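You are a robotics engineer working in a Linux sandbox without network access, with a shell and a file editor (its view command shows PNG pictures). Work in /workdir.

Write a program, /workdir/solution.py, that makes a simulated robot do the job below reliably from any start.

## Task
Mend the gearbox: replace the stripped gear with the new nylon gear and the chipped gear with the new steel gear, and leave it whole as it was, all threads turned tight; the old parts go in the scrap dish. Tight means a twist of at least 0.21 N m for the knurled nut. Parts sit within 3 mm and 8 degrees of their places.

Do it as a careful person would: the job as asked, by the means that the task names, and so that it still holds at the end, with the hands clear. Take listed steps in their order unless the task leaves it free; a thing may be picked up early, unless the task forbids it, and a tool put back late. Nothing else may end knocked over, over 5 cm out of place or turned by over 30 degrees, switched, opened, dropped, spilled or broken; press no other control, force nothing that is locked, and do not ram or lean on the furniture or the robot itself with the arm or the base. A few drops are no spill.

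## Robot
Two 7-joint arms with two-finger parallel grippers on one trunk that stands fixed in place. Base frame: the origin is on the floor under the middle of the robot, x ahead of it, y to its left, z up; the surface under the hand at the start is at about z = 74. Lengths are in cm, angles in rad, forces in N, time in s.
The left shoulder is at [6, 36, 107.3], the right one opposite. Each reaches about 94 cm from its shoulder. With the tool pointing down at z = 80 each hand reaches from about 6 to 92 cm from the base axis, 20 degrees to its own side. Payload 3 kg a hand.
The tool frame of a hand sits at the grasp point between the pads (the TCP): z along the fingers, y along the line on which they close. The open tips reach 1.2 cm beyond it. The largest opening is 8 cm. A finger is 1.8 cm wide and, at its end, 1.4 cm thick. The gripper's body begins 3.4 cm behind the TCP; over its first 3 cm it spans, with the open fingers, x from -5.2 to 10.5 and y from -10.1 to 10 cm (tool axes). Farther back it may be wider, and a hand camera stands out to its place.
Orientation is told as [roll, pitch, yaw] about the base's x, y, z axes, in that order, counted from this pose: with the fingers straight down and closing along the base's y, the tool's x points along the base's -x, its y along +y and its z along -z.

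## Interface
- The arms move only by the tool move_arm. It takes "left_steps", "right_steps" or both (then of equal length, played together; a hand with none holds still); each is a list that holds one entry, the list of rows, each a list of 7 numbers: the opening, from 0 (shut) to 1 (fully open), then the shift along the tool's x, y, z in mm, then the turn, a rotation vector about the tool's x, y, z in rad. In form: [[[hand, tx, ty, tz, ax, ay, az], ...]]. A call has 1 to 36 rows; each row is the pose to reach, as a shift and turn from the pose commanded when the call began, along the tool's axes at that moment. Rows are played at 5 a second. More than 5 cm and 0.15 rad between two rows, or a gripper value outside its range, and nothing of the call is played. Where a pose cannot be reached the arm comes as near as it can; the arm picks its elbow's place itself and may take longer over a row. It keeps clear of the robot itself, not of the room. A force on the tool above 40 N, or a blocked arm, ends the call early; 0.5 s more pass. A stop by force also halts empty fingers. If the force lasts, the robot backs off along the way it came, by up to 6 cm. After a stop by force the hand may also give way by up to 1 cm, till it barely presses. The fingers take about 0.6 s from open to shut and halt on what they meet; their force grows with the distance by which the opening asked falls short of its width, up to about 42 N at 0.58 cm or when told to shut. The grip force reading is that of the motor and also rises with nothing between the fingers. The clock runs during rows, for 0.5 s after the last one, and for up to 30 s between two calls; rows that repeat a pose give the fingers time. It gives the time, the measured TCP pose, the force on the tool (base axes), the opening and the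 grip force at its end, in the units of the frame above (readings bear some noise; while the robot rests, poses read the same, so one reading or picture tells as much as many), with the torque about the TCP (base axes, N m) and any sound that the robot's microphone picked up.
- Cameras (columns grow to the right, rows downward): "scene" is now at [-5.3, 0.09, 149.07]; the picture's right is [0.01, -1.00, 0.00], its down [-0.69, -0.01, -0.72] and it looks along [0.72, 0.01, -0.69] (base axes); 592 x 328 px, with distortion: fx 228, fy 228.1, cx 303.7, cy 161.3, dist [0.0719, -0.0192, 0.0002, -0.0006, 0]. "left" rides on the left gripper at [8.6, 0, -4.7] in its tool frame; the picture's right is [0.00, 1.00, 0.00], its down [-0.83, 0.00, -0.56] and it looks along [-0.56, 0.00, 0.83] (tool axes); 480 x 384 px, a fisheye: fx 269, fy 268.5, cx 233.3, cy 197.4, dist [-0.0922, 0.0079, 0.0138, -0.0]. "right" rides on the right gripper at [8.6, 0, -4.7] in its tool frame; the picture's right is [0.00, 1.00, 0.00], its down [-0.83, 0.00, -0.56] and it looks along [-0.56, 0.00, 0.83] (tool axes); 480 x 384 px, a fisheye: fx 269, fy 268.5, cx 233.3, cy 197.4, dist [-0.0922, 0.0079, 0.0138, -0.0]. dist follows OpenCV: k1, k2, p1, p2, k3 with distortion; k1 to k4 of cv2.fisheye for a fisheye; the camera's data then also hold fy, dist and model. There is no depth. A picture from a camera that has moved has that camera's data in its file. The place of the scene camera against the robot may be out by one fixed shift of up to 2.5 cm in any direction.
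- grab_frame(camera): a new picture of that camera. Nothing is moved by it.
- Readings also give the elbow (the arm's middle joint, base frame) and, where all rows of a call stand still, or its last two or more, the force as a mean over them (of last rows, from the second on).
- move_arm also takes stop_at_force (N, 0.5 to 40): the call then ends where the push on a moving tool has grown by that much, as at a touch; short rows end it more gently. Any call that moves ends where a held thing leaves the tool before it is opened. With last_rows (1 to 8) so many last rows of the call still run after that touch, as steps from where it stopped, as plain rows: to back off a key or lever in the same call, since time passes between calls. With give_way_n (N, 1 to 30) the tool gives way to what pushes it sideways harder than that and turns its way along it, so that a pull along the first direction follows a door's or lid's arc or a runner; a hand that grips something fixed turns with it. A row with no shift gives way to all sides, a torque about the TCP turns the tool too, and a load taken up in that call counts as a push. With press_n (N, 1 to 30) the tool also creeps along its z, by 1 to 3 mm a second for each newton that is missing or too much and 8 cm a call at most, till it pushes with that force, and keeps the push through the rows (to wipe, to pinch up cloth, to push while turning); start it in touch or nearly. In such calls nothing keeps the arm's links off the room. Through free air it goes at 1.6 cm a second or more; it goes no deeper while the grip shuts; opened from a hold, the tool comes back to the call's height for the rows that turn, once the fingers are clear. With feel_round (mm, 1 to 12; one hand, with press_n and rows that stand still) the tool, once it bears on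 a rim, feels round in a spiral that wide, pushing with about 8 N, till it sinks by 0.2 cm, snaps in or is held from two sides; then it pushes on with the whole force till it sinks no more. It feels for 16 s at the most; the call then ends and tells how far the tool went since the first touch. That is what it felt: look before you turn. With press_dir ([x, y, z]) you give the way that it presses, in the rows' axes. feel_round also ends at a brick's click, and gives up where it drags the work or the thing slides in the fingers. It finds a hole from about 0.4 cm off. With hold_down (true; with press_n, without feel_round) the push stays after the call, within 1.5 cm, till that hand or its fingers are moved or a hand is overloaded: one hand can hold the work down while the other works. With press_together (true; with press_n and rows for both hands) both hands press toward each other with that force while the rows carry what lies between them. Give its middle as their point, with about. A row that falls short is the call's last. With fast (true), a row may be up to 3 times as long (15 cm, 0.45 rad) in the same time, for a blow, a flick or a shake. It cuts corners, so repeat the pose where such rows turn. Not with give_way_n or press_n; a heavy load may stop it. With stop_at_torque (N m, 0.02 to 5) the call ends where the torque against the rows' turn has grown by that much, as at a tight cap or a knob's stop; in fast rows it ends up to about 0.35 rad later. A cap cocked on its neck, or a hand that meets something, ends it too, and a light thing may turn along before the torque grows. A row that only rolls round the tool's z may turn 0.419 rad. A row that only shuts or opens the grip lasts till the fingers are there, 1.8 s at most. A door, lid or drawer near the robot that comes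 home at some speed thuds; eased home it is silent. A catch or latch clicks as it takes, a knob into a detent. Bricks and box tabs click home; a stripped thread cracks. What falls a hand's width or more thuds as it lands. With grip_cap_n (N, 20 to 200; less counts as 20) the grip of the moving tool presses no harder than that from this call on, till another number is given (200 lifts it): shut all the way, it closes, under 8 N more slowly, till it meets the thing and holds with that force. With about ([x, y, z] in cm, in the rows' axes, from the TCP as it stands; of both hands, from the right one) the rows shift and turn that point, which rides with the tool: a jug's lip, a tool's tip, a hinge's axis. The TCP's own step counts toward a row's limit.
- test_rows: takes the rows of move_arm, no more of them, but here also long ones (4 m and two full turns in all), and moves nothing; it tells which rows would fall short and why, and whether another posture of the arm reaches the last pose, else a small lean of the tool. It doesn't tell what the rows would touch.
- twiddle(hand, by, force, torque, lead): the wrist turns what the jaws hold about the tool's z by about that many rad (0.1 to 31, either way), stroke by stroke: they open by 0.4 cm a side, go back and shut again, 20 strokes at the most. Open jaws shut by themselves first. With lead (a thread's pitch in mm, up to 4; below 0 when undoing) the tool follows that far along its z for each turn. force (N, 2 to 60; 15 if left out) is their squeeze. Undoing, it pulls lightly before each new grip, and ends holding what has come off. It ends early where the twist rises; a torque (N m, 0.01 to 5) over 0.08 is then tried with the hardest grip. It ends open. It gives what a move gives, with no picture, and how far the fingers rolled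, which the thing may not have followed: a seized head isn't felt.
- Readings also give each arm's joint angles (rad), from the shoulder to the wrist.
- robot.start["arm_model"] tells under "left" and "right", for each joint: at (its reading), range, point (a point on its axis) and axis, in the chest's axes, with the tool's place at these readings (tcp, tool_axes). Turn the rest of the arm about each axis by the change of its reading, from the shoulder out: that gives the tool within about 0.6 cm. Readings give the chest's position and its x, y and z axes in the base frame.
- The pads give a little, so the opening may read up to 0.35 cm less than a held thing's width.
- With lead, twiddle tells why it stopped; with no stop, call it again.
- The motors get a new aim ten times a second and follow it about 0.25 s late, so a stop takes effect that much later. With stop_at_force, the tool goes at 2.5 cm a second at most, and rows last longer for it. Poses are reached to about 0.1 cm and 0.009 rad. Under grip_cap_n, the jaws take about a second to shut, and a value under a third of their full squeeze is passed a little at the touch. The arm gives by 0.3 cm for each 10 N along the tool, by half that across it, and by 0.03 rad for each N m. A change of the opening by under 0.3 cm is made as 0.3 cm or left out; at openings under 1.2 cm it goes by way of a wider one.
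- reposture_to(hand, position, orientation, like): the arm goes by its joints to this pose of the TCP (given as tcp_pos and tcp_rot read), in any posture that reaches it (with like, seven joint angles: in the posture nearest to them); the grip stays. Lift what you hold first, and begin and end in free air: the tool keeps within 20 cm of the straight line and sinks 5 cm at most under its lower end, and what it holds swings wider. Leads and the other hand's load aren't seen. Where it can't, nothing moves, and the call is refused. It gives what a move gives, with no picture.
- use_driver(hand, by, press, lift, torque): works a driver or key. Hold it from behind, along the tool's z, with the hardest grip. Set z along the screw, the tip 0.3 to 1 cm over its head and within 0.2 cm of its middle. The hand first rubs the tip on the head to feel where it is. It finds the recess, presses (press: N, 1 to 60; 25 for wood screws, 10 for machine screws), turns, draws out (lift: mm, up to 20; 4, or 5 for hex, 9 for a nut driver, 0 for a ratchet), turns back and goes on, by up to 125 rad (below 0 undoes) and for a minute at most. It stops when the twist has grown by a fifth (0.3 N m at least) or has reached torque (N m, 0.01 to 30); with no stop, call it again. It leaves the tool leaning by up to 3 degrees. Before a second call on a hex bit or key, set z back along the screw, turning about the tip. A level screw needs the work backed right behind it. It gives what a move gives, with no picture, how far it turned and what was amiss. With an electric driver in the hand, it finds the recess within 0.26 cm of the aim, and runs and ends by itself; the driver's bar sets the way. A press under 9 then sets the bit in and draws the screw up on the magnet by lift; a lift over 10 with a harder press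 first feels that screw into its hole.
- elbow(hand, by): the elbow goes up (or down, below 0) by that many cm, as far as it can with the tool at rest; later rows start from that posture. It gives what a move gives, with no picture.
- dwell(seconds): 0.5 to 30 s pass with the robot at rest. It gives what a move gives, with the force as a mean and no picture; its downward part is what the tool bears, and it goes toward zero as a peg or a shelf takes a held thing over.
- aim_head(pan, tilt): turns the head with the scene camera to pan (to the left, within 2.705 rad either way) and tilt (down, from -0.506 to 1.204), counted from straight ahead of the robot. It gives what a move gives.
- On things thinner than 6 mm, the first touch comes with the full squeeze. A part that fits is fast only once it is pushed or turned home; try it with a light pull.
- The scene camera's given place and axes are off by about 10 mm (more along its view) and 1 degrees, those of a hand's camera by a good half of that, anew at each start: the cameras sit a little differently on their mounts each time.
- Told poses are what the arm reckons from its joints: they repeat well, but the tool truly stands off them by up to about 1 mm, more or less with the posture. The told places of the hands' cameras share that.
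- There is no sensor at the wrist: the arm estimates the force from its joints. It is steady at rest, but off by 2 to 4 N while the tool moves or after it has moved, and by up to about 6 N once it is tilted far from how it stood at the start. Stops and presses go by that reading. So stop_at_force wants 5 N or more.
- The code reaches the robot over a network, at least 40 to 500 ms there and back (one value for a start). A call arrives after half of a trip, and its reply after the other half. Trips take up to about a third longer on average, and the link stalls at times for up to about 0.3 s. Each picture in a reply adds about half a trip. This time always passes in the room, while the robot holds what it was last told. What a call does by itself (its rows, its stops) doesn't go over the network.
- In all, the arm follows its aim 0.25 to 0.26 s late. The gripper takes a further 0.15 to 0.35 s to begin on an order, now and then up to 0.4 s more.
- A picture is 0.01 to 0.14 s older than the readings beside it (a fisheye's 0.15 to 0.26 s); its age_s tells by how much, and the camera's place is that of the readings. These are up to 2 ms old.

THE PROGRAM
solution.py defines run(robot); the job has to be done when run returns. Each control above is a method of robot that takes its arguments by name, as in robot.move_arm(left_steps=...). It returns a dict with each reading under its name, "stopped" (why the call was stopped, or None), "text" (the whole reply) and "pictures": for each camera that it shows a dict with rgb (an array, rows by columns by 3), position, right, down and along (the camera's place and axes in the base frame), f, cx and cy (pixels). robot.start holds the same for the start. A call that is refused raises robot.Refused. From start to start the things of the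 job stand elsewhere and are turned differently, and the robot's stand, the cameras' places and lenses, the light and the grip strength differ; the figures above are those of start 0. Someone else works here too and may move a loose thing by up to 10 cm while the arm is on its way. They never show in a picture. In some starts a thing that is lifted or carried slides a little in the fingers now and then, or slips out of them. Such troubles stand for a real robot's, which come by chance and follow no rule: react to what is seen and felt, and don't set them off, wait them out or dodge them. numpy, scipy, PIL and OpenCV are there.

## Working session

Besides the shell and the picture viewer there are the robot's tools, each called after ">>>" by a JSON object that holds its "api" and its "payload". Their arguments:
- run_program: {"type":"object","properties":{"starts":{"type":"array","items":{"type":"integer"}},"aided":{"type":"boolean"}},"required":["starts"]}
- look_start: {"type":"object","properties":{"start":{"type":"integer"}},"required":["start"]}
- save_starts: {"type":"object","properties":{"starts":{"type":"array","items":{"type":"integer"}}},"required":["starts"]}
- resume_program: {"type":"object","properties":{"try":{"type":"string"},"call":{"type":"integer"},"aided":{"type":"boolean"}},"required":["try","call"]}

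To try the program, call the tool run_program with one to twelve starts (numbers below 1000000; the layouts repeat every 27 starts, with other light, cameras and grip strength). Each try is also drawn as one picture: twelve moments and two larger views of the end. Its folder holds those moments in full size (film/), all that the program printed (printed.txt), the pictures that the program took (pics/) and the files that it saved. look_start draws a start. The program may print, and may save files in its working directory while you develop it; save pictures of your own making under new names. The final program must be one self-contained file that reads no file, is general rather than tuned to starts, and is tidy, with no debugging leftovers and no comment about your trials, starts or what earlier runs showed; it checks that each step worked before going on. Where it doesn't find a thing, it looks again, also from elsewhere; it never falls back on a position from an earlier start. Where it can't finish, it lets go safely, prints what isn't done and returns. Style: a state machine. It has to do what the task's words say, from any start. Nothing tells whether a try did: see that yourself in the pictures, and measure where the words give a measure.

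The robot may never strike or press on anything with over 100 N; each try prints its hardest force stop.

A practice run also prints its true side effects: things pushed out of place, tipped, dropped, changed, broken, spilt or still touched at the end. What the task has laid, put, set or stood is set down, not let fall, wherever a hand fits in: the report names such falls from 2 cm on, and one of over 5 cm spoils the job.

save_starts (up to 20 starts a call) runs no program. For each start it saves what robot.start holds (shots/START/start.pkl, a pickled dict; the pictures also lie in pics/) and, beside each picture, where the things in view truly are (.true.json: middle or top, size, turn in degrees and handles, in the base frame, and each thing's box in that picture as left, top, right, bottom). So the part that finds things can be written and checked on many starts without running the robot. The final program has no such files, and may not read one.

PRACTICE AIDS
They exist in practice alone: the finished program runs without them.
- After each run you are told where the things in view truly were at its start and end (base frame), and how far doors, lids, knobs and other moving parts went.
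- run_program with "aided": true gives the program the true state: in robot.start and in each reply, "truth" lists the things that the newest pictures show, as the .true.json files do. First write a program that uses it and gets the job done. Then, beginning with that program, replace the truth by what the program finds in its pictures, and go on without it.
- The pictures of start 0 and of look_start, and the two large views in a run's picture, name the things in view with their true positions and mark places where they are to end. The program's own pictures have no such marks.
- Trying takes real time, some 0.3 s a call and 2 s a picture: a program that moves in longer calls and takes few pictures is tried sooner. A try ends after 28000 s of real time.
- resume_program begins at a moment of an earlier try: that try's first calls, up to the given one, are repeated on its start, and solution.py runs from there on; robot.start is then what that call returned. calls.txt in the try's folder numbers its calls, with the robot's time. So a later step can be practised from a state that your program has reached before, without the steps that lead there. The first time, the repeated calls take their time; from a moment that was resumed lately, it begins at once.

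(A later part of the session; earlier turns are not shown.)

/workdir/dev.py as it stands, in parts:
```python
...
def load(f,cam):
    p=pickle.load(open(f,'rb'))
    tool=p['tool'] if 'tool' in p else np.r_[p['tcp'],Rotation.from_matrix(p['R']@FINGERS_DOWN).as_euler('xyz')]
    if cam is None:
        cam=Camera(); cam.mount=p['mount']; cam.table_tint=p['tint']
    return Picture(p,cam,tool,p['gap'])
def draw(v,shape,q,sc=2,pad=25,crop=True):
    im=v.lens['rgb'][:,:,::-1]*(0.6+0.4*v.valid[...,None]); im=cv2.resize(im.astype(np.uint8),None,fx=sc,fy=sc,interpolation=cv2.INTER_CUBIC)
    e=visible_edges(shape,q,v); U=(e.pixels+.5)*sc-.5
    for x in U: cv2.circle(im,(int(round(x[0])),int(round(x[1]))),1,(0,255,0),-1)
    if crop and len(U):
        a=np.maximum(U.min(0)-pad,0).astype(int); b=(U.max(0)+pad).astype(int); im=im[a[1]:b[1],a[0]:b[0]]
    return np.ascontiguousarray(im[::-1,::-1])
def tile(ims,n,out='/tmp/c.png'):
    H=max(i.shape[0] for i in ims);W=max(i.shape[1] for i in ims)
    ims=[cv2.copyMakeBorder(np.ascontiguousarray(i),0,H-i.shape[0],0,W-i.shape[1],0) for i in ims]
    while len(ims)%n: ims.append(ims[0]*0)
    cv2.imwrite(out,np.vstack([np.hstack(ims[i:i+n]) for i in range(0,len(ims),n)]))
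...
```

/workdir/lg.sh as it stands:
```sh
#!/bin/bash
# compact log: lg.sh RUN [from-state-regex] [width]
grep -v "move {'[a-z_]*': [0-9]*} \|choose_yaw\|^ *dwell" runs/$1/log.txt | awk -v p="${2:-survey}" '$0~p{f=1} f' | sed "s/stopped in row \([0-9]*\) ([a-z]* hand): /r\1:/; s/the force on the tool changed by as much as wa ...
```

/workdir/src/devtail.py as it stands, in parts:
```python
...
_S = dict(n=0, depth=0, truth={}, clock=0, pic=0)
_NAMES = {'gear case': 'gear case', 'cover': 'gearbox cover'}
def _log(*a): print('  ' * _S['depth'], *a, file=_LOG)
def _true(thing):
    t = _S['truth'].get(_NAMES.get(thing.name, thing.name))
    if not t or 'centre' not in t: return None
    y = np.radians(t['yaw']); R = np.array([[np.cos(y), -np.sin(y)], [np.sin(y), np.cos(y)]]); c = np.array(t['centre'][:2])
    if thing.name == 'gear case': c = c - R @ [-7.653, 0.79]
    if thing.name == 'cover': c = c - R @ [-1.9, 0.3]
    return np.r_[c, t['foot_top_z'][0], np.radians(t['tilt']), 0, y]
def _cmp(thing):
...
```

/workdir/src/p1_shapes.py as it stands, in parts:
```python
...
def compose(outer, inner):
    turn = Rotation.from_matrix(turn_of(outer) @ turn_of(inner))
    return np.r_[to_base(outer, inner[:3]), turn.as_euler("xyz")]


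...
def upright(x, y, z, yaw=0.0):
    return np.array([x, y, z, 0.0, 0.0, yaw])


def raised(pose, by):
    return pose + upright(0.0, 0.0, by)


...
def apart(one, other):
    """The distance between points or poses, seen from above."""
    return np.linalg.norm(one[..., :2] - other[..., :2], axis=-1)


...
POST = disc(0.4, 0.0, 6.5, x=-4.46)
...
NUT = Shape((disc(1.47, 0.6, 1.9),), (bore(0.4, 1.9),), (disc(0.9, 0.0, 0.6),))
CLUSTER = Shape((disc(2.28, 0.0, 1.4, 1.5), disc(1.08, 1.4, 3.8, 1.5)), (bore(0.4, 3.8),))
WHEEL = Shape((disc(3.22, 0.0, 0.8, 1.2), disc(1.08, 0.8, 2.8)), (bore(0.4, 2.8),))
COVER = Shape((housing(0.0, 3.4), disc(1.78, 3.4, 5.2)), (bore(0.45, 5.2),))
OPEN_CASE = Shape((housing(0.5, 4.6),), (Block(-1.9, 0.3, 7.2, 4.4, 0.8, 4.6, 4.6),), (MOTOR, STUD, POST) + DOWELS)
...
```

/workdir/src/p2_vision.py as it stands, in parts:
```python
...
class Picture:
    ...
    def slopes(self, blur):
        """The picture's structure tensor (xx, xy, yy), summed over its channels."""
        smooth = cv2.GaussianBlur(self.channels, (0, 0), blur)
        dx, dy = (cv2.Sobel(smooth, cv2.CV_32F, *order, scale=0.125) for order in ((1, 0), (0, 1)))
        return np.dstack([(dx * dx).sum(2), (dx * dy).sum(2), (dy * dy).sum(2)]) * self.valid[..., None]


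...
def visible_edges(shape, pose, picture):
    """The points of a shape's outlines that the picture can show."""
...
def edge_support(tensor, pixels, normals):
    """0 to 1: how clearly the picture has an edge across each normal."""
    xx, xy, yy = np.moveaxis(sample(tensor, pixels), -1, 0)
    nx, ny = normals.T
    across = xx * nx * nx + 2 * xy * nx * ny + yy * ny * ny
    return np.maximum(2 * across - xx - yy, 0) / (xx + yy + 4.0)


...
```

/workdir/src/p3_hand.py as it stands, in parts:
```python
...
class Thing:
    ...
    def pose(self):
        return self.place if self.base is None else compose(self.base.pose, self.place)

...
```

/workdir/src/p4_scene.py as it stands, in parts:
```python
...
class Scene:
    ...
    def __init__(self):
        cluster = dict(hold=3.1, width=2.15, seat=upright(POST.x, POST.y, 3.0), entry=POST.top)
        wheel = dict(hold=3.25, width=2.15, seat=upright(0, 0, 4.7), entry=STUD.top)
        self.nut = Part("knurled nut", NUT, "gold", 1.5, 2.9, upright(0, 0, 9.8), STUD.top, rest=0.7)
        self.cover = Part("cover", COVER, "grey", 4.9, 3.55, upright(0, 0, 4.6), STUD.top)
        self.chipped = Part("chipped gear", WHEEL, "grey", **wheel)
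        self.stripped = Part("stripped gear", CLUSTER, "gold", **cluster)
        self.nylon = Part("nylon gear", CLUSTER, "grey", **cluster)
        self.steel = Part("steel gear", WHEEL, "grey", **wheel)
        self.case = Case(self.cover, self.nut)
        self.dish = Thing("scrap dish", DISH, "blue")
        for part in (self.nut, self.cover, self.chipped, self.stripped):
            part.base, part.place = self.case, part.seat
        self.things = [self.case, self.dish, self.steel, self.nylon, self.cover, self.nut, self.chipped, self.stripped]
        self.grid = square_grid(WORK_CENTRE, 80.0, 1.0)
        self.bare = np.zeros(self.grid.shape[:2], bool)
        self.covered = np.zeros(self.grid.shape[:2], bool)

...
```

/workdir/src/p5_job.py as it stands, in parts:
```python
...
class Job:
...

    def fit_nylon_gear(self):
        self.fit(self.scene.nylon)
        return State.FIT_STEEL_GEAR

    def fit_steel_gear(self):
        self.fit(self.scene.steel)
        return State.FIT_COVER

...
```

```bash
cd /workdir; awk '/> tighten_nut/{f=1} f' runs/023_start1/log.txt | grep "stop_at_torque" | sed "s/stopped in row \([0-9]*\) ([a-z]* hand): /r\1:/; s/'[a-z]*_steps': //; s/ \+/ /g; s/{.*}//" | cut -c1-170 | head -36;  awk '/> tighten_nut/{f=1} f' runs/023_start1/log.txt | grep "stop_at_torque" | head -3 | cut -c150-; ./lg.sh 023_start2 "> start_nut" | head -70
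```

```text
 #259 487.8 move  [65.57, -13.04, 85.84] [-0.003, -0.004, -1.089] F [-2.3, 0.3, 4.1] Tz 0.0 g 2.94 42.3 E [28, -26, 130] 
 #264 502.0 move  [65.51, -12.95, 85.8] [0.005, 0.007, -1.088] F [-3.6, 3.6, 0.7] Tz -0.04 g 2.92 41.7 E [28, -27, 130] 
 #270 516.5 move  [65.55, -12.99, 85.8] [0.005, 0.004, -1.088] F [-1.1, -2.8, 2.0] Tz 0.07 g 2.9 41.7 E [27, -26, 130] 
 #275 528.0 move  [65.53, -12.96, 85.72] [0.007, 0.002, -1.08] F [-4.1, 0.9, 0.0] Tz 0.03 g 2.92 42.1 E [28, -27, 130] 
 #280 542.9 move  [65.54, -12.98, 85.77] [-0.007, -0.002, -1.089] F [-4.9, -0.1, 1.8] Tz -0.14 g 2.92 42.2 E [28, -26, 130] 
 #286 555.4 move  [65.55, -13.0, 85.71] [0.003, 0.002, -1.08] F [-5.5, -0.1, 0.9] Tz 0.0 g 2.87 41.9 E [28, -26, 130] 
 #292 568.2 move  [65.54, -12.99, 85.76] [0.007, -0.001, -1.085] F [-1.8, -0.3, 0.5] Tz -0.02 g 2.93 41.4 E [27, -26, 130] 
 #297 581.0 move  [65.49, -12.92, 85.81] [0.005, 0.002, -1.089] F [-3.9, 2.4, 1.9] Tz -0.03 g 2.86 41.6 E [28, -26, 130] 
 #302 593.1 move  [65.53, -12.95, 85.79] [0.002, 0.0, -1.094] F [-4.9, 0.3, -0.1] Tz -0.12 g 2.94 42.4 E [27, -26, 130] 
 #307 604.8 move  [65.49, -12.9, 85.73] [-0.005, -0.001, -1.087] F [-5.3, 2.3, 1.8] Tz -0.06 g 2.86 42.2 E [27, -26, 130] 
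 #312 617.0 move  [65.56, -12.99, 85.75] [0.005, -0.003, -1.093] F [-3.1, -0.3, 1.6] Tz -0.04 g 2.93 42.0 E [27, -26, 130] 
 #317 629.1 move  [65.51, -12.96, 85.76] [0.002, -0.004, -1.091] F [-5.2, 0.6, 2.3] Tz 0.08 g 2.86 41.4 E [27, -26, 130] 
 #322 641.4 move  [65.5, -12.97, 85.75] [0.007, 0.005, -1.086] F [-4.1, 1.8, 0.4] Tz 0.07 g 2.92 42.0 E [27, -26, 130] 
 #327 649.5 move  [65.56, -13.15, 85.77] [0.002, -0.003, 1.572] F [-3.0, 0.1, 2.2] Tz -0.02 g 2.86 42.7 E [30, -32, 129] r3:the torque grew by the amount asked; the comma
 #346 670.7 move  [65.55, -13.0, 85.77] [0.002, -0.003, 1.494] F [-1.9, 0.0, 0.0] Tz -0.23 g 2.86 42.4 E [30, -32, 130] r4:the torque grew by the amount asked; the comman
 #364 690.0 move  [65.56, -13.1, 85.83] [0.0, -0.002, 1.78] F [-1.1, 0.0, -0.7] Tz -0.36 g 2.92 42.9 E [30, -33, 129] r2:the torque grew by the amount asked; the commande
 #382 710.3 move  [65.53, -13.07, 85.83] [-0.002, 0.003, 1.476] F [-1.7, 1.0, 0.6] Tz -0.24 g 2.86 42.4 E [30, -32, 129] r5:the torque grew by the amount asked; the comma
 #400 730.8 move  [65.53, -13.12, 85.82] [0.002, 0.0, 1.441] F [-2.7, 0.4, 0.2] Tz -0.31 g 2.86 41.5 E [30, -32, 130] r5:the torque grew by the amount asked; the commande
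 #418 750.3 move  [65.57, -13.13, 85.84] [0.0, 0.002, 1.794] F [-1.9, 0.1, 1.1] Tz 0.01 g 2.92 41.9 E [30, -33, 129] r2:the torque grew by the amount asked; the commanded
 #436 769.8 move  [65.52, -13.04, 85.85] [0.0, 0.002, 1.782] F [-1.1, -0.5, 0.4] Tz -0.2 g 2.92 42.2 E [30, -33, 129] r2:the torque grew by the amount asked; the commande
 #454 789.1 move  [65.56, -13.1, 85.82] [0.002, 0.002, 1.794] F [-1.8, 1.0, 0.1] Tz 0.17 g 2.92 42.4 E [30, -33, 129] r2:the torque grew by the amount asked; the commande
 #472 808.6 move  [65.53, -13.04, 85.82] [0.0, 0.002, 1.777] F [-2.9, -0.6, -0.6] Tz -0.25 g 2.92 41.8 E [30, -33, 129] r2:the torque grew by the amount asked; the comman
 #490 827.9 move  [65.55, -13.1, 85.8] [0.002, 0.002, 1.799] F [-3.8, -0.3, 1.7] Tz 0.01 g 2.92 42.2 E [30, -33, 129] r2:the torque grew by the amount asked; the commande
 #508 847.9 move  [65.54, -13.05, 85.8] [0.002, 0.002, 1.785] F [-3.7, -1.4, 1.4] Tz -0.19 g 2.92 41.7 E [30, -33, 129] r2:the torque grew by the amount asked; the comman
 #531 876.6 move  [65.56, -13.16, 85.8] [0.003, -0.004, 1.784] F [-2.9, 0.0, -0.5] Tz 0.02 g 2.92 41.9 E [30, -33, 129] r2:the torque grew by the amount asked; the comman
 #549 896.1 move  [65.56, -13.11, 85.81] [-0.002, -0.002, 1.806] F [-2.0, -0.5, 0.3] Tz 0.0 g 2.92 42.4 E [30, -33, 129] r2:the torque grew by the amount asked; the comma
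 #567 917.1 move  [65.54, -13.02, 85.82] [0.0, 0.0, 1.339] F [-1.9, 0.9, 0.4] Tz 0.02 g 2.86 40.4 E [30, -32, 129] r6:the torque grew by the amount asked; the commanded p
 #585 937.9 move  [65.51, -13.08, 85.82] [0.002, -0.002, 1.327] F [-3.0, 0.6, -0.7] Tz 0.11 g 2.86 41.3 E [30, -32, 130] r6:the torque grew by the amount asked; the comma
 #603 957.5 move  [65.54, -13.09, 85.82] [0.0, 0.0, 1.8] F [-2.5, -1.5, 0.8] Tz 0.02 g 2.89 41.8 E [30, -33, 129] r2:the torque grew by the amount asked; the commanded po
 #621 977.0 move  [65.54, -13.02, 85.82] [0.0, 0.0, 1.817] F [-1.6, 0.1, 0.7] Tz -0.04 g 2.88 41.7 E [30, -33, 129] r2:the torque grew by the amount asked; the commanded 
 #639 996.3 move  [65.54, -13.04, 85.82] [0.0, 0.0, 1.821] F [-1.7, -0.1, -0.2] Tz -0.04 g 2.87 42.1 E [30, -33, 129] r2:the torque grew by the amount asked; the commande
 #657 1015.8 move  [65.52, -13.07, 85.8] [0.0, 0.0, 1.818] F [0.0, -0.4, 0.0] Tz -0.03 g 2.87 41.8 E [30, -33, 129] r2:the torque grew by the amount asked; the commanded 
 #675 1035.0 move  [65.54, -13.09, 85.93] [-0.002, 0.0, 1.806] F [-2.6, 0.2, 0.6] Tz -0.06 g 2.88 41.9 E [30, -33, 129] r2:the torque grew by the amount asked; the comman
E [28, -26, 130] 
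 [28, -27, 130] 
[27, -26, 130] 
 > start_nut
 > look_at right gear case
 #225 picture v044 right
 = track True gear case on None [65.84 -3.57 74. 0. 0. -2.26] ERR [ 0.07 -0.02 0. ] tilt 0.00 yaw -0.006 sup [0.79] 
 > pick right knurled nut
 > reach_for right knurled nut
 > look_at right knurled nut -0.1683985138219376
 #227 picture v045 right
 = track True knurled nut on None [54.04 4.97 74. 0. 0. 1.89] ERR [ 0.04 -0.03 0. ] tilt 0.00 sup [0.95] 
 #230 488.9 move {8, 'force': 8} [54.06, 4.99, 75.56] [-0.004, -0.005, -0.167] F [2.1, 1.2, -0.3] Tz 0.0 g 4.17 0.1 E [28, -20, 125] 
 SETBACK the fingers missed the knurled nut
 > start_nut
 > look_at right gear case
 #234 picture v046 right
 = track True gear case on None [65.82 -3.59 74. 0. 0. -2.26] ERR [ 0.05 -0.04 0. ] tilt 0.00 yaw -0.006 sup [0.78] 
 > pick right knurled nut
 > reach_for right knurled nut
 > look_at right knurled nut -0.16888690694697606
 #236 picture v047 right
 = spot True knurled nut on None [48.64 1.34 74. 0. 0. 0. ] ERR [ 0.04 -0.06 0. ] tilt 0.00 sup [0.94] 
 = track True knurled nut on None [48.64 1.34 74. 0. 0. 0. ] ERR [ 0.04 -0.06 0. ] tilt 0.00 sup [0.94] 
 #238 picture v048 right
 = track True knurled nut on None [48.65 1.37 74. 0. 0. 0. ] ERR [ 0.05 -0.03 0. ] tilt 0.00 sup [0.96] 
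 #241 510.2 move {9, 'force': 8} [48.64, 1.41, 75.53] [0.0, -0.002, 0.714] F [1.9, 0.3, 0.5] Tz -0.01 g 4.2 0.1 E [27, -22, 128] 
 > lift right knurled nut [48.65 1.37 74. 0. 0. 0. ]
 #243 picture v049 right
 = measure_grip None knurled nut on right [48.64 1.37 74. 0. 0. -0. ] ERR [ 0.04 -0.03 0. ] tilt 0.00 sup [0.73] [-0.01 0. -1.54 0. -0.01 -0.71]
 #244 514.2 move {5, 'force': 25} [48.68, 1.37, 77.0] [0.004, 0.005, 0.712] F [0.8, 1.1, -2.0] Tz -0.06 g 2.9 43.9 E [27, -23, 129] 
 > thread_on right
 > look_at right gear case 0.4965443339061221
 #246 picture v050 right
 = measure_grip None knurled nut on right [65.8 -3.56 87.66 0.01 -0.01 -0.21] ERR [ 0.1 -0.06 -0.04] tilt 0.02 sup [0.77] [-0.01 0. -1.54 0. -0.01 -0.71]
 = spot False gear case on None [65.82 -3.59 74. 0. 0. -2.26] ERR [ 0.05 -0.04 0. ] tilt 0.00 yaw -0.006 sup [0.63] 
 = track False gear case on None [65.82 -3.59 74. 0. 0. -2.26] ERR [ 0.05 -0.04 0. ] tilt 0.00 yaw -0.006 sup [0.63] 
 > look_round right gear case
 #248 picture v051 right
 = measure_grip None knurled nut on right [ 70.76 -3.55 102.43 0. -0.01 -0.24] ERR [ 0.06 -0.05 0.03] tilt 0.00 sup [0.73] [-0.01 0. -1.54 0. -0.01 -0.71]
 = spot True gear case on None [65.84 -3.59 74. 0. 0. -2.26] ERR [ 0.07 -0.04 0. ] tilt 0.00 yaw -0.004 sup [0.93] 
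 #250 picture v052 right
 = measure_grip None knurled nut on right [65.9 -3.63 87.61 -0. -0. -0.22] ERR [ 0.1 -0.03 0.01] tilt 0.00 sup [0.81] [-0.01 0. -1.54 0. -0.01 -0.71]
 = spot False gear case on None [65.84 -3.59 74. 0. 0. -2.26] ERR [ 0.07 -0.04 0. ] tilt 0.00 yaw -0.004 sup [0.64] 
 = track False gear case on None [65.84 -3.59 74. 0. 0. -2.26] ERR [ 0.07 -0.04 0. ] tilt 0.00 yaw -0.004 sup [0.64] 
 > look_round right gear case
 #252 picture v053 right
 = measure_grip None knurled nut on right [ 70.77 -3.52 102.47 -0.01 -0.01 -0.25] ERR [ 0.07 -0.02 -0.03] tilt 0.02 sup [0.54] [-0.01 0. -1.54 0. -0.01 -0.71]
 = spot True gear case on None [65.85 -3.59 74. 0. 0. -2.25] ERR [ 0.08 -0.04 0. ] tilt 0.00 yaw -0.003 sup [0.91] 
 #254 picture v054 right
 = measure_grip None knurled nut on right [65.84 -3.55 87.59 0. -0.01 -0.22] ERR [ 0.04 0.05 -0.01] tilt 0.00 sup [0.74] [-0.01 0. -1.54 0. -0.01 -0.71]
 = spot False gear case on None [65.85 -3.59 74. 0. 0. -2.25] ERR [ 0.08 -0.04 0. ] tilt 0.00 yaw -0.003 sup [0.65] 
 = track False gear case on None [65.85 -3.59 74. 0. 0. -2.25] ERR [ 0.08 -0.04 0. ] tilt 0.00 yaw -0.003 sup [0.65] 
 > look_round right gear case
 #256 picture v055 right
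 = measure_grip None knurled nut on right [ 70.85 -3.62 102.44 0. -0.01 -0.25] ERR [ 0.05 -0.02 -0.06] tilt 0.00 sup [0.41] [-0.01 0. -1.54 0. -0.01 -0.71]
 = spot True gear case on None [65.84 -3.6 74. 0. 0. -2.25] ERR [ 0.07 -0.05 0. ] tilt 0.00 yaw -0.004 sup [0.91] 
 #258 picture v056 right
 = measure_grip None knurled nut on right [65.82 -3.6 87.59 0. -0.01 -0.21] ERR [ 0.02 -0. -0.01] tilt 0.00 sup [0.68] [-0.01 0. -1.54 0. -0.01 -0.71]
 = spot False gear case on None [65.84 -3.6 74. 0. 0. -2.25] ERR [ 0.07 -0.05 0. ] tilt 0.00 yaw -0.004 sup [0.65] 
 = track False gear case on None [65.84 -3.6 74. 0. 0. -2.25] ERR [ 0.07 -0.05 0. ] tilt 0.00 yaw -0.004 sup [0.65] 
 > look_round right gear case
 #260 picture v057 right
 = measure_grip None knurled nut on right [ 70.8 -3.61 102.47 0. -0.01 -0.25] ERR [ 0.1 -0.01 -0.03] tilt 0.02 sup [0.81] [-0.01 0. -1.54 0. -0.01 -0.71]
 = spot True gear case on None [65.81 -3.56 74. 0. 0. -2.26] ERR [ 0.04 -0.01 0. ] tilt 0.00 yaw -0.005 sup [0.91] 
 SETBACK can't get a steady look at the gear case
 > start_nut
 > thread_on right
 > look_at right gear case 0.49694774696136756
 #262 picture v058 right
 = measure_grip None knurled nut on right [65.8 -3.56 87.67 -0. -0.01 -0.21] ERR [ 0.1 0.04 -0.03] tilt 0.00 sup [0.73] [-0.01 0. -1.54 0. -0.01 -0.71]
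 = spot False gear case on None [65.81 -3.56 74. 0. 0. -2.26] ERR [ 0.04 -0.01 0. ] tilt 0.00 yaw -0.005 sup [0.63] 
 = track False gear case on None [65.81 -3.56 74. 0. 0. -2.26] ERR [ 0.04 -0.01 0. ] tilt 0.00 yaw -0.005 sup [0.63] 
```

```bash
cd /workdir && ./lg.sh 023_start2 "> start_nut" | tail -n +71 | grep -v "spot \|picture\|look_round\|look_at\|track False" | head -60; for s in 1 2 3 13; do echo == $s; grep "measure_grip" runs/023_start$s/log.txt | sed 's/.*None \(.*\) on \([a-z]*\) .*ERR \(\[[^]]*\]\) tilt \([0-9.]*\).*/\1 \3 \4/' | awk '{l=$0; gsub(/[\[\]]/," "); n=NF; if ($(n-1)^2+$(n-2)^2+$(n-3)^2>0.03 || $n>0.03) print l}'; done
```

```text
 = measure_grip None knurled nut on right [ 70.84 -3.66 102.39 -0. -0. -0.24] ERR [0.04 0.04 0.39] tilt 0.02 sup [0.06] [-0.01 0. -1.54 0. -0.01 -0.71]
 = measure_grip None knurled nut on right [65.86 -3.57 87.63 0.01 -0.01 -0.22] ERR [0.06 0.03 0.33] tilt 0.00 sup [0.07] [-0.01 0. -1.54 0. -0.01 -0.71]
 = measure_grip None knurled nut on right [ 70.74 -3.47 102.46 -0. -0. -0.24] ERR [0.04 0.03 0.36] tilt 0.02 sup [0.08] [-0.01 0. -1.54 0. -0.01 -0.71]
 = measure_grip None knurled nut on right [65.89 -3.62 87.61 -0. -0. -0.22] ERR [ 0.09 -0.02 0.71] tilt 0.02 sup [0.08] [-0.01 0. -1.54 0. -0.01 -0.71]
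 = track True gear case on None [65.85 -3.59 74. 0. 0. -2.26] ERR [ 0.08 -0.04 0. ] tilt 0.00 yaw -0.004 sup [0.67] 
 #273 569.5 move {10, 'force': 7} [65.85, -3.57, 86.81] [0.005, 0.002, 0.499] F [2.2, -0.2, 1.0] Tz 0.02 g 2.83 44.1 E [30, -26, 127] r3:force
 #274 574.0 move {3, 'press_n': 8, 'feel_round': 4} [65.85, -3.57, 86.81] [0.005, -0.007, 0.492] F [2.4, 0.1, -0.7] Tz 0.04 g 2.83 44.2 E [30, -26, 128] the right tool went since the first touch: [0.0, 0.0, 0.0]|r3:it sa
 #275 588.3 move {3, 'press_n': 8, 'feel_round': 4} [65.8, -3.56, 86.79] [0.0, -0.002, 0.487] F [1.8, 0.2, 0.0] Tz -0.03 g 2.83 43.8 E [30, -26, 128] the right tool went since the first touch: [-0.05, 0.01, -0.02]|r3:it 
 #276 600.1 move {3, 'press_n': 8, 'feel_round': 4} [65.8, -3.58, 86.78] [-0.002, -0.009, 0.51] F [2.9, -0.8, 0.1] Tz 0.02 g 2.83 43.8 E [30, -26, 128] the right tool went since the first touch: [-0.01, 0.0, -0.01]|r3:it
 = thread_on 0.7399371665528662
 SETBACK the knurled nut stopped +0.7 cm off its seat
 > start_nut
 > thread_on right
 = measure_grip None knurled nut on right [65.8 -3.6 87.5 -0. -0. -0.21] ERR [0.1 0. 0.7] tilt 0.00 sup [0.1] [-0.01 0. -1.54 0. -0.01 -0.71]
 = measure_grip None knurled nut on right [ 70.87 -3.7 102.52 0. -0.01 -0.26] ERR [ 0.07 -0.1 0.72] tilt 0.00 sup [0.12] [-0.01 0. -1.54 0. -0.01 -0.71]
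 = measure_grip None knurled nut on right [65.53 -3.63 87.58 0. -0.01 -0.22] ERR [ 0.03 -0.03 0.68] tilt 0.00 sup [0.1] [-0.01 0. -1.54 0. -0.01 -0.71]
 = measure_grip None knurled nut on right [ 70.58 -3.55 102.44 -0.01 -0.01 -0.24] ERR [ 0.08 -0.05 0.74] tilt 0.00 sup [0.11] [-0.01 0. -1.54 0. -0.01 -0.71]
 = measure_grip None knurled nut on right [65.58 -3.63 87.58 0. -0.01 -0.22] ERR [ 0.08 -0.03 0.68] tilt 0.00 sup [0.11] [-0.01 0. -1.54 0. -0.01 -0.71]
 = measure_grip None knurled nut on right [ 70.58 -3.7 102.49 0. -0. -0.24] ERR [ 0.08 -0.1 0.69] tilt 0.00 sup [0.1] [-0.01 0. -1.54 0. -0.01 -0.71]
 = measure_grip None knurled nut on right [65.56 -3.61 87.55 0. -0.01 -0.22] ERR [ 0.06 -0.01 0.75] tilt 0.00 sup [0.11] [-0.01 0. -1.54 0. -0.01 -0.71]
 = measure_grip None knurled nut on right [ 70.61 -3.58 102.49 -0.01 -0.01 -0.24] ERR [ 0.11 -0.08 0.69] tilt 0.00 sup [0.1] [-0.01 0. -1.54 0. -0.01 -0.71]
 SETBACK can't get a steady look at the gear case
 > start_nut
 > thread_on right
 = measure_grip None knurled nut on right [65.59 -3.55 87.6 0. -0. -0.22] ERR [ 0.09 -0.05 0.7 ] tilt 0.00 sup [0.11] [-0.01 0. -1.54 0. -0.01 -0.71]
 = measure_grip None knurled nut on right [ 70.46 -3.58 102.41 0. -0.01 -0.24] ERR [ 0.06 -0.08 0.71] tilt 0.00 sup [0.11] [-0.01 0. -1.54 0. -0.01 -0.71]
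 = measure_grip None knurled nut on right [65.66 -3.67 87.66 -0. -0.01 -0.22] ERR [ 0.06 -0.07 0.76] tilt 0.00 sup [0.11] [-0.01 0. -1.54 0. -0.01 -0.71]
 = measure_grip None knurled nut on right [ 70.52 -3.6 102.49 0. -0.01 -0.24] ERR [ 0.02 -0. 0.69] tilt 0.00 sup [0.09] [-0.01 0. -1.54 0. -0.01 -0.71]
 = measure_grip None knurled nut on right [65.5 -3.66 87.53 -0. -0.01 -0.22] ERR [ 0. -0.06 0.73] tilt 0.00 sup [0.1] [-0.01 0. -1.54 0. -0.01 -0.71]
 = measure_grip None knurled nut on right [ 70.56 -3.58 102.5 0. -0.01 -0.24] ERR [0.06 0.02 0.7 ] tilt 0.00 sup [0.08] [-0.01 0. -1.54 0. -0.01 -0.71]
 = measure_grip None knurled nut on right [65.55 -3.72 87.61 -0. -0.01 -0.22] ERR [ 0.05 -0.02 0.71] tilt 0.00 sup [0.11] [-0.01 0. -1.54 0. -0.01 -0.71]
 = track True gear case on None [65.58 -3.68 74. 0. 0. -2.27] ERR [ 0.1 -0.12 0. ] tilt 0.00 yaw 0.004 sup [0.67] 
 #309 662.7 move {10, 'force': 7} [65.59, -3.64, 86.78] [0.007, 0.009, 0.497] F [1.7, 0.6, -0.5] Tz -0.03 g 2.83 43.8 E [30, -26, 128] r3:force
 #310 667.2 move {3, 'press_n': 8, 'feel_round': 4} [65.58, -3.65, 86.77] [0.005, -0.006, 0.49] F [0.7, 1.1, -0.7] Tz -0.02 g 2.83 43.5 E [29, -26, 128] the right tool went since the first touch: [-0.01, 0.0, 0.0]|r3:it 
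 #311 671.1 move {3, 'press_n': 8, 'feel_round': 4} [65.58, -3.65, 86.77] [0.005, -0.012, 0.483] F [2.3, 2.1, -1.0] Tz -0.1 g 2.83 43.9 E [29, -26, 128] the right tool went since the first touch: [-0.01, 0.0, 0.0]|r3:it 
 #312 682.5 move {3, 'press_n': 8, 'feel_round': 4} [65.43, -3.6, 86.78] [0.002, -0.019, 0.478] F [2.6, 1.1, -0.4] Tz -0.18 g 2.83 44.4 E [29, -26, 128] the right tool went since the first touch: [-0.15, 0.03, -0.01]|r3:
 = thread_on 0.7400620189320819
 SETBACK the knurled nut stopped +0.7 cm off its seat
 > start_nut
 > thread_on right
 = measure_grip None knurled nut on right [65.52 -3.76 87.64 0. -0.01 -0.21] ERR [ 0.02 -0.06 0.74] tilt 0.02 sup [0.1] [-0.01 0. -1.54 0. -0.01 -0.71]
 = measure_grip None knurled nut on right [ 70.66 -3.61 102.38 0. -0. -0.25] ERR [ 0.06 -0.01 0.68] tilt 0.02 sup [0.11] [-0.01 0. -1.54 0. -0.01 -0.71]
 = measure_grip None knurled nut on right [65.27 -3.82 87.6 0. -0.01 -0.21] ERR [ 0.07 -0.02 1. ] tilt 0.00 sup [0.18] [-0.01 0. -1.54 0. -0.01 -0.71]
 = measure_grip None knurled nut on right [ 70.22 -3.68 102.45 -0.01 -0. -0.25] ERR [0.02 0.02 0.95] tilt 0.02 sup [0.3] [-0.01 0. -1.54 0. -0.01 -0.71]
 = measure_grip None knurled nut on right [65.27 -3.75 87.66 0. -0.01 -0.22] ERR [ 0.07 -0.05 0.96] tilt 0.02 sup [0.13] [-0.01 0. -1.54 0. -0.01 -0.71]
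 = measure_grip None knurled nut on right [ 70.11 -3.75 102.44 0. -0.01 -0.24] ERR [ 0.01 -0.05 0.94] tilt 0.00 sup [0.26] [-0.01 0. -1.54 0. -0.01 -0.71]
 = measure_grip None knurled nut on right [65.32 -3.75 87.64 0. -0.01 -0.22] ERR [ 0.02 -0.05 1.04] tilt 0.00 sup [0.14] [-0.01 0. -1.54 0. -0.01 -0.71]
 = track True gear case on None [68.2 -1.25 74. 0. 0. 0.86] ERR [3.02 2.41 0. ] tilt 0.00 yaw -3.137 sup [0.53] 
 SETBACK can't get a steady look at the gear case
 > set_down right [55. 7. 74. 0. 0. -0.22] None
 = measure_grip None knurled nut on right [55.05 6.95 76.93 -0. -0. -0.86] ERR [ 0.05 -0.05 0.93] tilt 0.02 sup [0.08] [-0.01 0. -1.54 0. -0.01 -0.71]
 #330 715.8 move {6, 'force': 6} [54.99, 6.96, 76.51] [0.002, 0.003, -0.157] F [1.7, -0.4, 0.5] Tz 0.02 g 2.83 43.9 E [28, -19, 124] r2:force
 SETBACK something is in the way under the knurled nut
 > set_down right [55. 7. 74. 0. 0. -0.87] None
 = measure_grip None knurled nut on right [55.01 7. 76.95 -0. -0. -0.87] ERR [ 0.01 -0. 0.95] tilt 0.02 sup [0.06] [-0.01 0. -1.54 0. -0.01 -0.71]
 #334 720.7 move {6, 'force': 6} [55.0, 6.97, 76.47] [0.009, 0.009, -0.157] F [1.4, 0.4, -0.8] Tz -0.09 g 2.83 44.2 E [28, -19, 124] r2:force
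 SETBACK something is in the way under the knurled nut
 > set_down right [55. 7. 74. 0. 0. -0.87] None
 = measure_grip None knurled nut on right [55.03 7.06 77.03 -0. -0. -0.86] ERR [ 0.03 -0.04 0.93] tilt 0.02 sup [0.07] [-0.01 0. -1.54 0. -0.01 -0.71]
 #338 725.5 move {6, 'force': 6} [54.97, 6.95, 76.47] [0.0, 0.005, -0.157] F [1.8, 1.5, 0.4] Tz -0.13 g 2.83 43.9 E [28, -18, 124] r2:force
== 1
== 2
knurled nut [0.04 0.04 0.39] 0.02
knurled nut [0.06 0.03 0.33] 0.00
knurled nut [0.04 0.03 0.36] 0.02
knurled nut [ 0.09 -0.02  0.71] 0.02
knurled nut [0.1 0.  0.7] 0.00
knurled nut [ 0.07 -0.1   0.72] 0.00
knurled nut [ 0.03 -0.03  0.68] 0.00
knurled nut [ 0.08 -0.05  0.74] 0.00
knurled nut [ 0.08 -0.03  0.68] 0.00
knurled nut [ 0.08 -0.1   0.69] 0.00
knurled nut [ 0.06 -0.01  0.75] 0.00
knurled nut [ 0.11 -0.08  0.69] 0.00
knurled nut [ 0.09 -0.05  0.7 ] 0.00
knurled nut [ 0.06 -0.08  0.71] 0.00
knurled nut [ 0.06 -0.07  0.76] 0.00
knurled nut [ 0.02 -0.    0.69] 0.00
knurled nut [ 0.   -0.06  0.73] 0.00
knurled nut [0.06 0.02 0.7 ] 0.00
knurled nut [ 0.05 -0.02  0.71] 0.00
knurled nut [ 0.02 -0.06  0.74] 0.02
knurled nut [ 0.06 -0.01  0.68] 0.02
knurled nut [ 0.07 -0.02  1.  ] 0.00
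knurled nut [0.02 0.02 0.95] 0.02
knurled nut [ 0.07 -0.05  0.96] 0.02
knurled nut [ 0.01 -0.05  0.94] 0.00
knurled nut [ 0.02 -0.05  1.04] 0.00
knurled nut [ 0.05 -0.05  0.93] 0.02
knurled nut [ 0.01 -0.    0.95] 0.02
knurled nut [ 0.03 -0.04  0.93] 0.02
== 3
== 13
```

```bash
cd /workdir && cat > t12.py <<'E'
from dev import *
import sys
SH={'knurled nut':NUT,'cover':COVER,'chipped gear':WHEEL,'steel gear':WHEEL,'stripped gear':CLUSTER,'nylon gear':CLUSTER}
def scores(shape,pose,v,drops):
    t=v.slopes(1.0); out=[]
    for d in drops:
        e=visible_edges(shape,raised(pose,-d),v)
        out.append((edge_support(t,e.pixels,e.normals)/e.blur).sum()/((1/e.blur).sum()+5))
    return np.array(out)
drops=np.arange(-0.6,1.9,0.05)
for run in sys.argv[1:]:
    for f in sorted(glob.glob(f'runs/{run}/v*.pkl')):
        p=pickle.load(open(f,'rb'))
        if not p['load']: continue
        name,place=p['load']; v=load(f,None); pose=compose(p['tool'],place)
        t={t['name']:t for t in p['truth']}.get({'cover':'gearbox cover'}.get(name,name))
        if not t: continue
        true=pose[2]-t['foot_top_z'][0]
        s=scores(SH[name],pose,v,drops); k=s.argmax(); far=np.abs(drops-drops[k])>0.25
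        print(run[4:],f[-7:-4],name[:8].ljust(8),f'true {true:5.2f} est {drops[k]:5.2f} err {drops[k]-true:5.2f} best {s[k]:.2f} second {s[far].max():.2f} at {drops[far][s[far].argmax()]:.2f}','<<<<' if abs(drops[k]-true)>0.2 else '')
E
python3 t12.py 019_start0 019_start5 019_start7 023_start1 023_start2 023_start3 023_start13 > /tmp/o.txt; wc -l /tmp/o.txt; grep -c '<<<' /tmp/o.txt; grep '<<<' /tmp/o.txt | head -40; for n in knurled cover chipped stripped nylon steel; do grep " $n" /tmp/o.txt | awk -v n=$n '{for(i=1;i<=NF;i++){if($i=="err")e=$(i+1); if($i=="best")b=$(i+1); if($i=="second")s=$(i+1)}; E+=e; E2+=e*e; B+=b; S+=s; N++; if(b-s<m||N==1)m=b-s} END{print n,N,"mean",E/N,"rms",sqrt(E2/N),"best",B/N,"second",S/N,"min margin",m}'; done
```

```text
182 /tmp/o.txt
11
start0 026 chipped  true  0.00 est  0.30 err  0.30 best 0.57 second 0.34 at -0.15 <<<<
start0 027 chipped  true  0.03 est  0.25 err  0.22 best 0.65 second 0.37 at -0.15 <<<<
start0 028 chipped  true  0.08 est  0.30 err  0.22 best 0.63 second 0.35 at -0.15 <<<<
start0 033 stripped true  0.00 est  0.35 err  0.35 best 0.54 second 0.30 at 0.00 <<<<
start0 036 stripped true  0.00 est  0.30 err  0.30 best 0.50 second 0.29 at 0.00 <<<<
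start0 037 stripped true  0.02 est  0.30 err  0.28 best 0.67 second 0.32 at -0.05 <<<<
start0 038 stripped true  0.02 est  0.30 err  0.28 best 0.70 second 0.40 at -0.05 <<<<
start3 025 chipped  true -0.00 est  0.20 err  0.20 best 0.59 second 0.31 at -0.30 <<<<
start3 027 chipped  true -0.00 est  0.20 err  0.20 best 0.55 second 0.28 at -0.25 <<<<
start3 032 stripped true  0.00 est  0.25 err  0.25 best 0.60 second 0.32 at -0.10 <<<<
start3 034 stripped true  0.05 est  0.30 err  0.25 best 0.66 second 0.37 at -0.15 <<<<
knurled 65 mean -0.00476923 rms 0.0439405 best 0.745846 second 0.342462 min margin 0.01
cover 28 mean -0.0357143 rms 0.0615862 best 0.6925 second 0.415357 min margin 0.06
chipped 25 mean 0.0328 rms 0.119633 best 0.4816 second 0.2964 min margin 0.06
stripped 28 mean 0.0282143 rms 0.149559 best 0.621786 second 0.373571 min margin 0.07
nylon 18 mean -0.0111111 rms 0.0343188 best 0.641111 second 0.381667 min margin 0.1
steel 18 mean -0.0255556 rms 0.0685565 best 0.618889 second 0.316111 min margin 0.19
```

```bash
cd /workdir && cat > t13.py <<'E'
from dev import *
import sys,re
def scores(shape,pose,v,drops):
    t=v.slopes(1.0); out=[]
    for d in drops:
        e=visible_edges(shape,raised(pose,d),v)
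        out.append((edge_support(t,e.pixels,e.normals)/e.blur).sum()/((1/e.blur).sum()+5))
    return np.array(out)
ups=np.arange(-0.5,3.5,0.05)
ims=[]
for run in sys.argv[1:]:
    L=open(f'runs/{run}/log.txt').read().split('\n')
    state=None
    for i,l in enumerate(L):
        if re.match(r' > ',l): state=l.split()[1]
        m=re.search(r'picture (v\d+)',l)
        if not m or 'track True gear case' not in L[i+1]: continue
        f=f'runs/{run}/{m.group(1)}.pkl'; v=load(f,None)
        case=np.array([float(x) for x in re.search(r'None \[([^]]*)\]',L[i+1]).group(1).split()])
        T={t['name']:t for t in v.lens['truth']}
        out=f'{run[4:]} {m.group(1)} {state[:14]:14}'
        for nm,shape,seat,names in (('clu',CLUSTER,upright(POST.x,0,3.0),('nylon gear','stripped gear')),('whe',WHEEL,upright(0,0,4.7),('steel gear','chipped gear')),('cov',COVER,upright(0,0,4.6),('gearbox cover',)),('nut',NUT,upright(0,0,9.8),('knurled nut',))):
            q=compose(case,seat); s=scores(shape,q,v,ups)
            pres=[f"{n[:3]}{T[n]['foot_top_z'][0]-q[2]:+.1f}" for n in names if n in T and apart(np.array(T[n]['centre']),q)<2.5]
            out+=f" | {nm} {(pres or ['-'])[0]:7} {s.max():.2f}@{ups[s.argmax()]:5.2f} s0 {s[8:13].max():.2f}"
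        print(out)
        if state in('fit_nylon_gear','fit_steel_gear'): ims.append(draw(v,OPEN_CASE,case,sc=2))
tile(ims[:12],4)
E
python3 t13.py 023_start1 023_start2 023_start3 | cut -c1-190
```

```text
start1 v005 remove_nut     | clu -       0.05@ 2.75 s0 0.04 | whe -       0.48@ 3.25 s0 0.21 | cov gea+0.0 0.47@-0.50 s0 0.36 | nut knu+0.0 0.46@-0.50 s0 0.28
start1 v010 remove_nut     | clu -       0.06@-0.50 s0 0.06 | whe -       0.28@ 3.45 s0 0.19 | cov gea+0.0 0.69@-0.05 s0 0.69 | nut knu+0.0 0.92@-0.00 s0 0.92
start1 v013 remove_cover   | clu -       0.07@ 1.20 s0 0.06 | whe -       0.31@ 2.45 s0 0.14 | cov gea+0.0 0.71@-0.10 s0 0.71 | nut -       0.19@-0.30 s0 0.13
start1 v016 scrap_chipped_ | clu str+0.0 0.71@ 0.05 s0 0.71 | whe chi+0.0 0.40@ 2.25 s0 0.36 | cov -       0.49@-0.15 s0 0.49 | nut -       0.30@-0.50 s0 0.20
start1 v020 scrap_stripped | clu str+0.0 0.80@ 0.10 s0 0.80 | whe -       0.28@ 2.25 s0 0.20 | cov -       0.45@-0.10 s0 0.45 | nut -       0.33@-0.35 s0 0.30
start1 v024 fit_nylon_gear | clu -       0.52@-0.50 s0 0.26 | whe -       0.30@ 2.20 s0 0.13 | cov -       0.50@-0.20 s0 0.49 | nut -       0.28@-0.50 s0 0.19
start1 v028 fit_nylon_gear | clu nyl+0.0 0.86@ 0.10 s0 0.86 | whe -       0.29@ 2.30 s0 0.16 | cov -       0.45@-0.00 s0 0.45 | nut -       0.38@-0.35 s0 0.34
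start1 v029 fit_steel_gear | clu nyl+0.0 0.63@ 0.70 s0 0.49 | whe -       0.35@ 2.65 s0 0.16 | cov -       0.41@ 0.25 s0 0.40 | nut -       0.39@-0.35 s0 0.30
start1 v034 fit_steel_gear | clu nyl+0.0 0.81@ 0.20 s0 0.80 | whe -       0.38@ 2.45 s0 0.18 | cov -       0.41@ 0.05 s0 0.41 | nut -       0.39@-0.40 s0 0.23
start1 v038 fit_steel_gear | clu nyl+0.0 0.76@ 0.25 s0 0.75 | whe ste+0.0 0.63@ 0.10 s0 0.63 | cov -       0.41@-0.50 s0 0.40 | nut -       0.35@-0.50 s0 0.20
start1 v039 fit_cover      | clu nyl+0.0 0.75@ 0.10 s0 0.75 | whe ste+0.0 0.64@-0.20 s0 0.63 | cov -       0.46@-0.25 s0 0.46 | nut -       0.25@-0.30 s0 0.18
start1 v043 fit_cover      | clu nyl+0.0 0.07@ 0.70 s0 0.04 | whe ste+0.0 0.35@ 2.40 s0 0.15 | cov gea+0.0 0.73@ 0.05 s0 0.73 | nut -       0.21@-0.50 s0 0.09
start1 v044 start_nut      | clu nyl+0.0 0.05@ 0.95 s0 0.04 | whe ste+0.0 0.23@ 2.30 s0 0.10 | cov gea+0.0 0.69@-0.00 s0 0.69 | nut -       0.22@-0.35 s0 0.14
start1 v048 start_nut      | clu nyl+0.0 0.09@-0.15 s0 0.08 | whe ste+0.0 0.23@ 3.00 s0 0.17 | cov gea+0.0 0.66@-0.00 s0 0.66 | nut knu+0.7 0.93@ 0.70 s0 0.50
start1 v049 tighten_nut    | clu nyl+0.0 0.09@-0.50 s0 0.06 | whe ste+0.0 0.23@ 2.95 s0 0.16 | cov gea+0.0 0.66@ 0.05 s0 0.66 | nut knu+0.7 0.93@ 0.65 s0 0.54
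start1 v050 tighten_nut    | clu nyl+0.0 0.07@-0.50 s0 0.03 | whe ste+0.0 0.33@ 3.45 s0 0.20 | cov gea+0.0 0.67@-0.20 s0 0.67 | nut knu+0.0 0.91@-0.15 s0 0.91
start1 v051 inspect        | clu nyl+0.0 0.06@-0.05 s0 0.06 | whe ste+0.0 0.32@ 3.45 s0 0.19 | cov gea+0.0 0.67@-0.10 s0 0.67 | nut knu+0.0 0.91@-0.05 s0 0.91
start2 v005 remove_nut     | clu -       0.13@-0.15 s0 0.13 | whe -       0.23@ 2.55 s0 0.16 | cov -       0.70@ 0.25 s0 0.68 | nut knu+0.0 0.91@ 0.20 s0 0.89
start2 v010 remove_nut     | clu -       0.12@ 0.70 s0 0.10 | whe -       0.26@ 3.45 s0 0.16 | cov gea+0.0 0.70@-0.05 s0 0.70 | nut knu+0.0 0.92@-0.05 s0 0.92
start2 v013 remove_cover   | clu -       0.05@ 0.40 s0 0.03 | whe -       0.33@ 2.45 s0 0.11 | cov gea+0.0 0.74@-0.00 s0 0.74 | nut -       0.36@-0.50 s0 0.11
start2 v016 scrap_chipped_ | clu str+0.0 0.71@ 0.05 s0 0.71 | whe chi+0.0 0.39@ 2.40 s0 0.35 | cov -       0.44@-0.05 s0 0.44 | nut -       0.30@-0.50 s0 0.16
start2 v020 scrap_stripped | clu str+0.0 0.77@ 0.10 s0 0.77 | whe -       0.37@ 2.45 s0 0.16 | cov -       0.42@ 0.05 s0 0.42 | nut -       0.39@-0.50 s0 0.20
start2 v024 fit_nylon_gear | clu -       0.50@-0.50 s0 0.14 | whe -       0.35@ 3.30 s0 0.16 | cov -       0.33@-0.20 s0 0.32 | nut -       0.24@-0.50 s0 0.19
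start2 v029 fit_nylon_gear | clu -       0.59@-0.50 s0 0.28 | whe -       0.34@ 2.55 s0 0.21 | cov -       0.32@-0.50 s0 0.31 | nut -       0.34@-0.50 s0 0.21
start2 v033 fit_nylon_gear | clu nyl+0.0 0.81@ 0.05 s0 0.81 | whe -       0.27@ 3.40 s0 0.21 | cov -       0.47@ 0.25 s0 0.46 | nut -       0.38@-0.45 s0 0.27
start2 v034 fit_steel_gear | clu nyl+0.0 0.80@ 0.05 s0 0.80 | whe -       0.34@ 2.60 s0 0.18 | cov -       0.31@ 0.15 s0 0.31 | nut -       0.28@-0.40 s0 0.21
start2 v038 fit_steel_gear | clu nyl+0.0 0.73@ 0.10 s0 0.73 | whe ste+0.0 0.65@-0.05 s0 0.65 | cov -       0.46@-0.10 s0 0.46 | nut -       0.33@-0.35 s0 0.27
start2 v039 fit_cover      | clu nyl+0.0 0.73@ 0.05 s0 0.73 | whe ste+0.0 0.65@-0.15 s0 0.65 | cov -       0.42@-0.10 s0 0.42 | nut -       0.32@ 1.90 s0 0.15
start2 v043 fit_cover      | clu nyl+0.0 0.04@ 0.05 s0 0.04 | whe ste+0.0 0.33@ 2.50 s0 0.12 | cov gea+0.0 0.72@-0.10 s0 0.72 | nut -       0.30@-0.50 s0 0.14
start2 v044 start_nut      | clu nyl+0.0 0.07@-0.50 s0 0.06 | whe ste+0.0 0.28@ 3.40 s0 0.15 | cov gea+0.0 0.73@-0.00 s0 0.73 | nut -       0.22@-0.50 s0 0.12
start2 v046 start_nut      | clu nyl+0.0 0.06@-0.50 s0 0.05 | whe ste+0.0 0.30@ 2.70 s0 0.13 | cov gea+0.0 0.74@-0.10 s0 0.74 | nut -       0.18@-0.50 s0 0.11
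start3 v005 remove_nut     | clu -       0.07@ 0.95 s0 0.04 | whe -       0.29@ 3.45 s0 0.20 | cov -       0.62@-0.05 s0 0.62 | nut knu+0.0 0.91@-0.00 s0 0.91
start3 v010 remove_nut     | clu -       0.06@ 0.45 s0 0.04 | whe -       0.27@ 3.45 s0 0.20 | cov gea+0.0 0.60@-0.00 s0 0.60 | nut knu+0.0 0.91@-0.05 s0 0.91
start3 v013 remove_cover   | clu -       0.05@ 0.70 s0 0.04 | whe -       0.27@ 2.45 s0 0.12 | cov gea+0.0 0.68@ 0.05 s0 0.68 | nut -       0.25@-0.50 s0 0.07
start3 v016 scrap_chipped_ | clu str+0.0 0.62@ 0.05 s0 0.62 | whe chi+0.0 0.41@-0.00 s0 0.41 | cov -       0.48@-0.10 s0 0.48 | nut -       0.36@-0.50 s0 0.18
start3 v028 scrap_stripped | clu str+0.0 0.72@ 0.10 s0 0.72 | whe -       0.31@ 2.20 s0 0.18 | cov -       0.47@-0.10 s0 0.47 | nut -       0.38@-0.40 s0 0.30
start3 v035 fit_nylon_gear | clu -       0.51@-0.45 s0 0.26 | whe -       0.34@ 2.40 s0 0.18 | cov -       0.30@-0.50 s0 0.28 | nut -       0.38@-0.50 s0 0.26
start3 v039 fit_nylon_gear | clu nyl+0.0 0.76@ 0.05 s0 0.76 | whe -       0.30@ 3.45 s0 0.21 | cov -       0.46@-0.05 s0 0.46 | nut -       0.38@-0.50 s0 0.27
start3 v040 fit_steel_gear | clu nyl+0.0 0.70@-0.00 s0 0.70 | whe -       0.33@ 3.45 s0 0.18 | cov -       0.33@-0.50 s0 0.28 | nut -       0.36@-0.50 s0 0.23
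start3 v044 fit_steel_gear | clu nyl+0.0 0.70@ 0.05 s0 0.70 | whe ste+0.0 0.58@ 0.10 s0 0.58 | cov -       0.47@-0.30 s0 0.46 | nut -       0.28@-0.50 s0 0.21
start3 v045 fit_cover      | clu nyl+0.0 0.63@-0.00 s0 0.63 | whe ste+0.0 0.59@ 0.05 s0 0.59 | cov -       0.33@-0.50 s0 0.24 | nut -       0.24@-0.50 s0 0.20
start3 v047 fit_cover      | clu nyl+0.0 0.66@-0.00 s0 0.66 | whe ste+0.0 0.56@-0.00 s0 0.56 | cov -       0.35@-0.50 s0 0.24 | nut -       0.29@-0.50 s0 0.20
start3 v052 fit_cover      | clu nyl+0.0 0.06@ 1.90 s0 0.04 | whe ste+0.0 0.31@ 2.50 s0 0.11 | cov gea+0.0 0.67@ 0.05 s0 0.67 | nut -       0.23@-0.50 s0 0.11
start3 v053 start_nut      | clu nyl+0.0 0.06@ 0.50 s0 0.03 | whe ste+0.0 0.33@ 2.40 s0 0.13 | cov gea+0.0 0.69@-0.00 s0 0.69 | nut -       0.30@-0.50 s0 0.09
start3 v057 start_nut      | clu nyl+0.0 0.06@-0.50 s0 0.04 | whe ste+0.0 0.22@ 0.80 s0 0.19 | cov gea+0.0 0.58@ 0.05 s0 0.58 | nut knu+0.7 0.93@ 0.65 s0 0.41
start3 v058 tighten_nut    | clu nyl+0.0 0.05@-0.40 s0 0.05 | whe ste+0.0 0.23@ 0.85 s0 0.15 | cov gea+0.0 0.59@ 0.15 s0 0.59 | nut knu+0.7 0.92@ 0.65 s0 0.41
start3 v063 tighten_nut    | clu nyl+0.0 0.07@-0.40 s0 0.06 | whe ste+0.0 0.35@ 3.45 s0 0.21 | cov gea+0.0 0.64@-0.05 s0 0.64 | nut knu+0.0 0.91@-0.10 s0 0.91
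```

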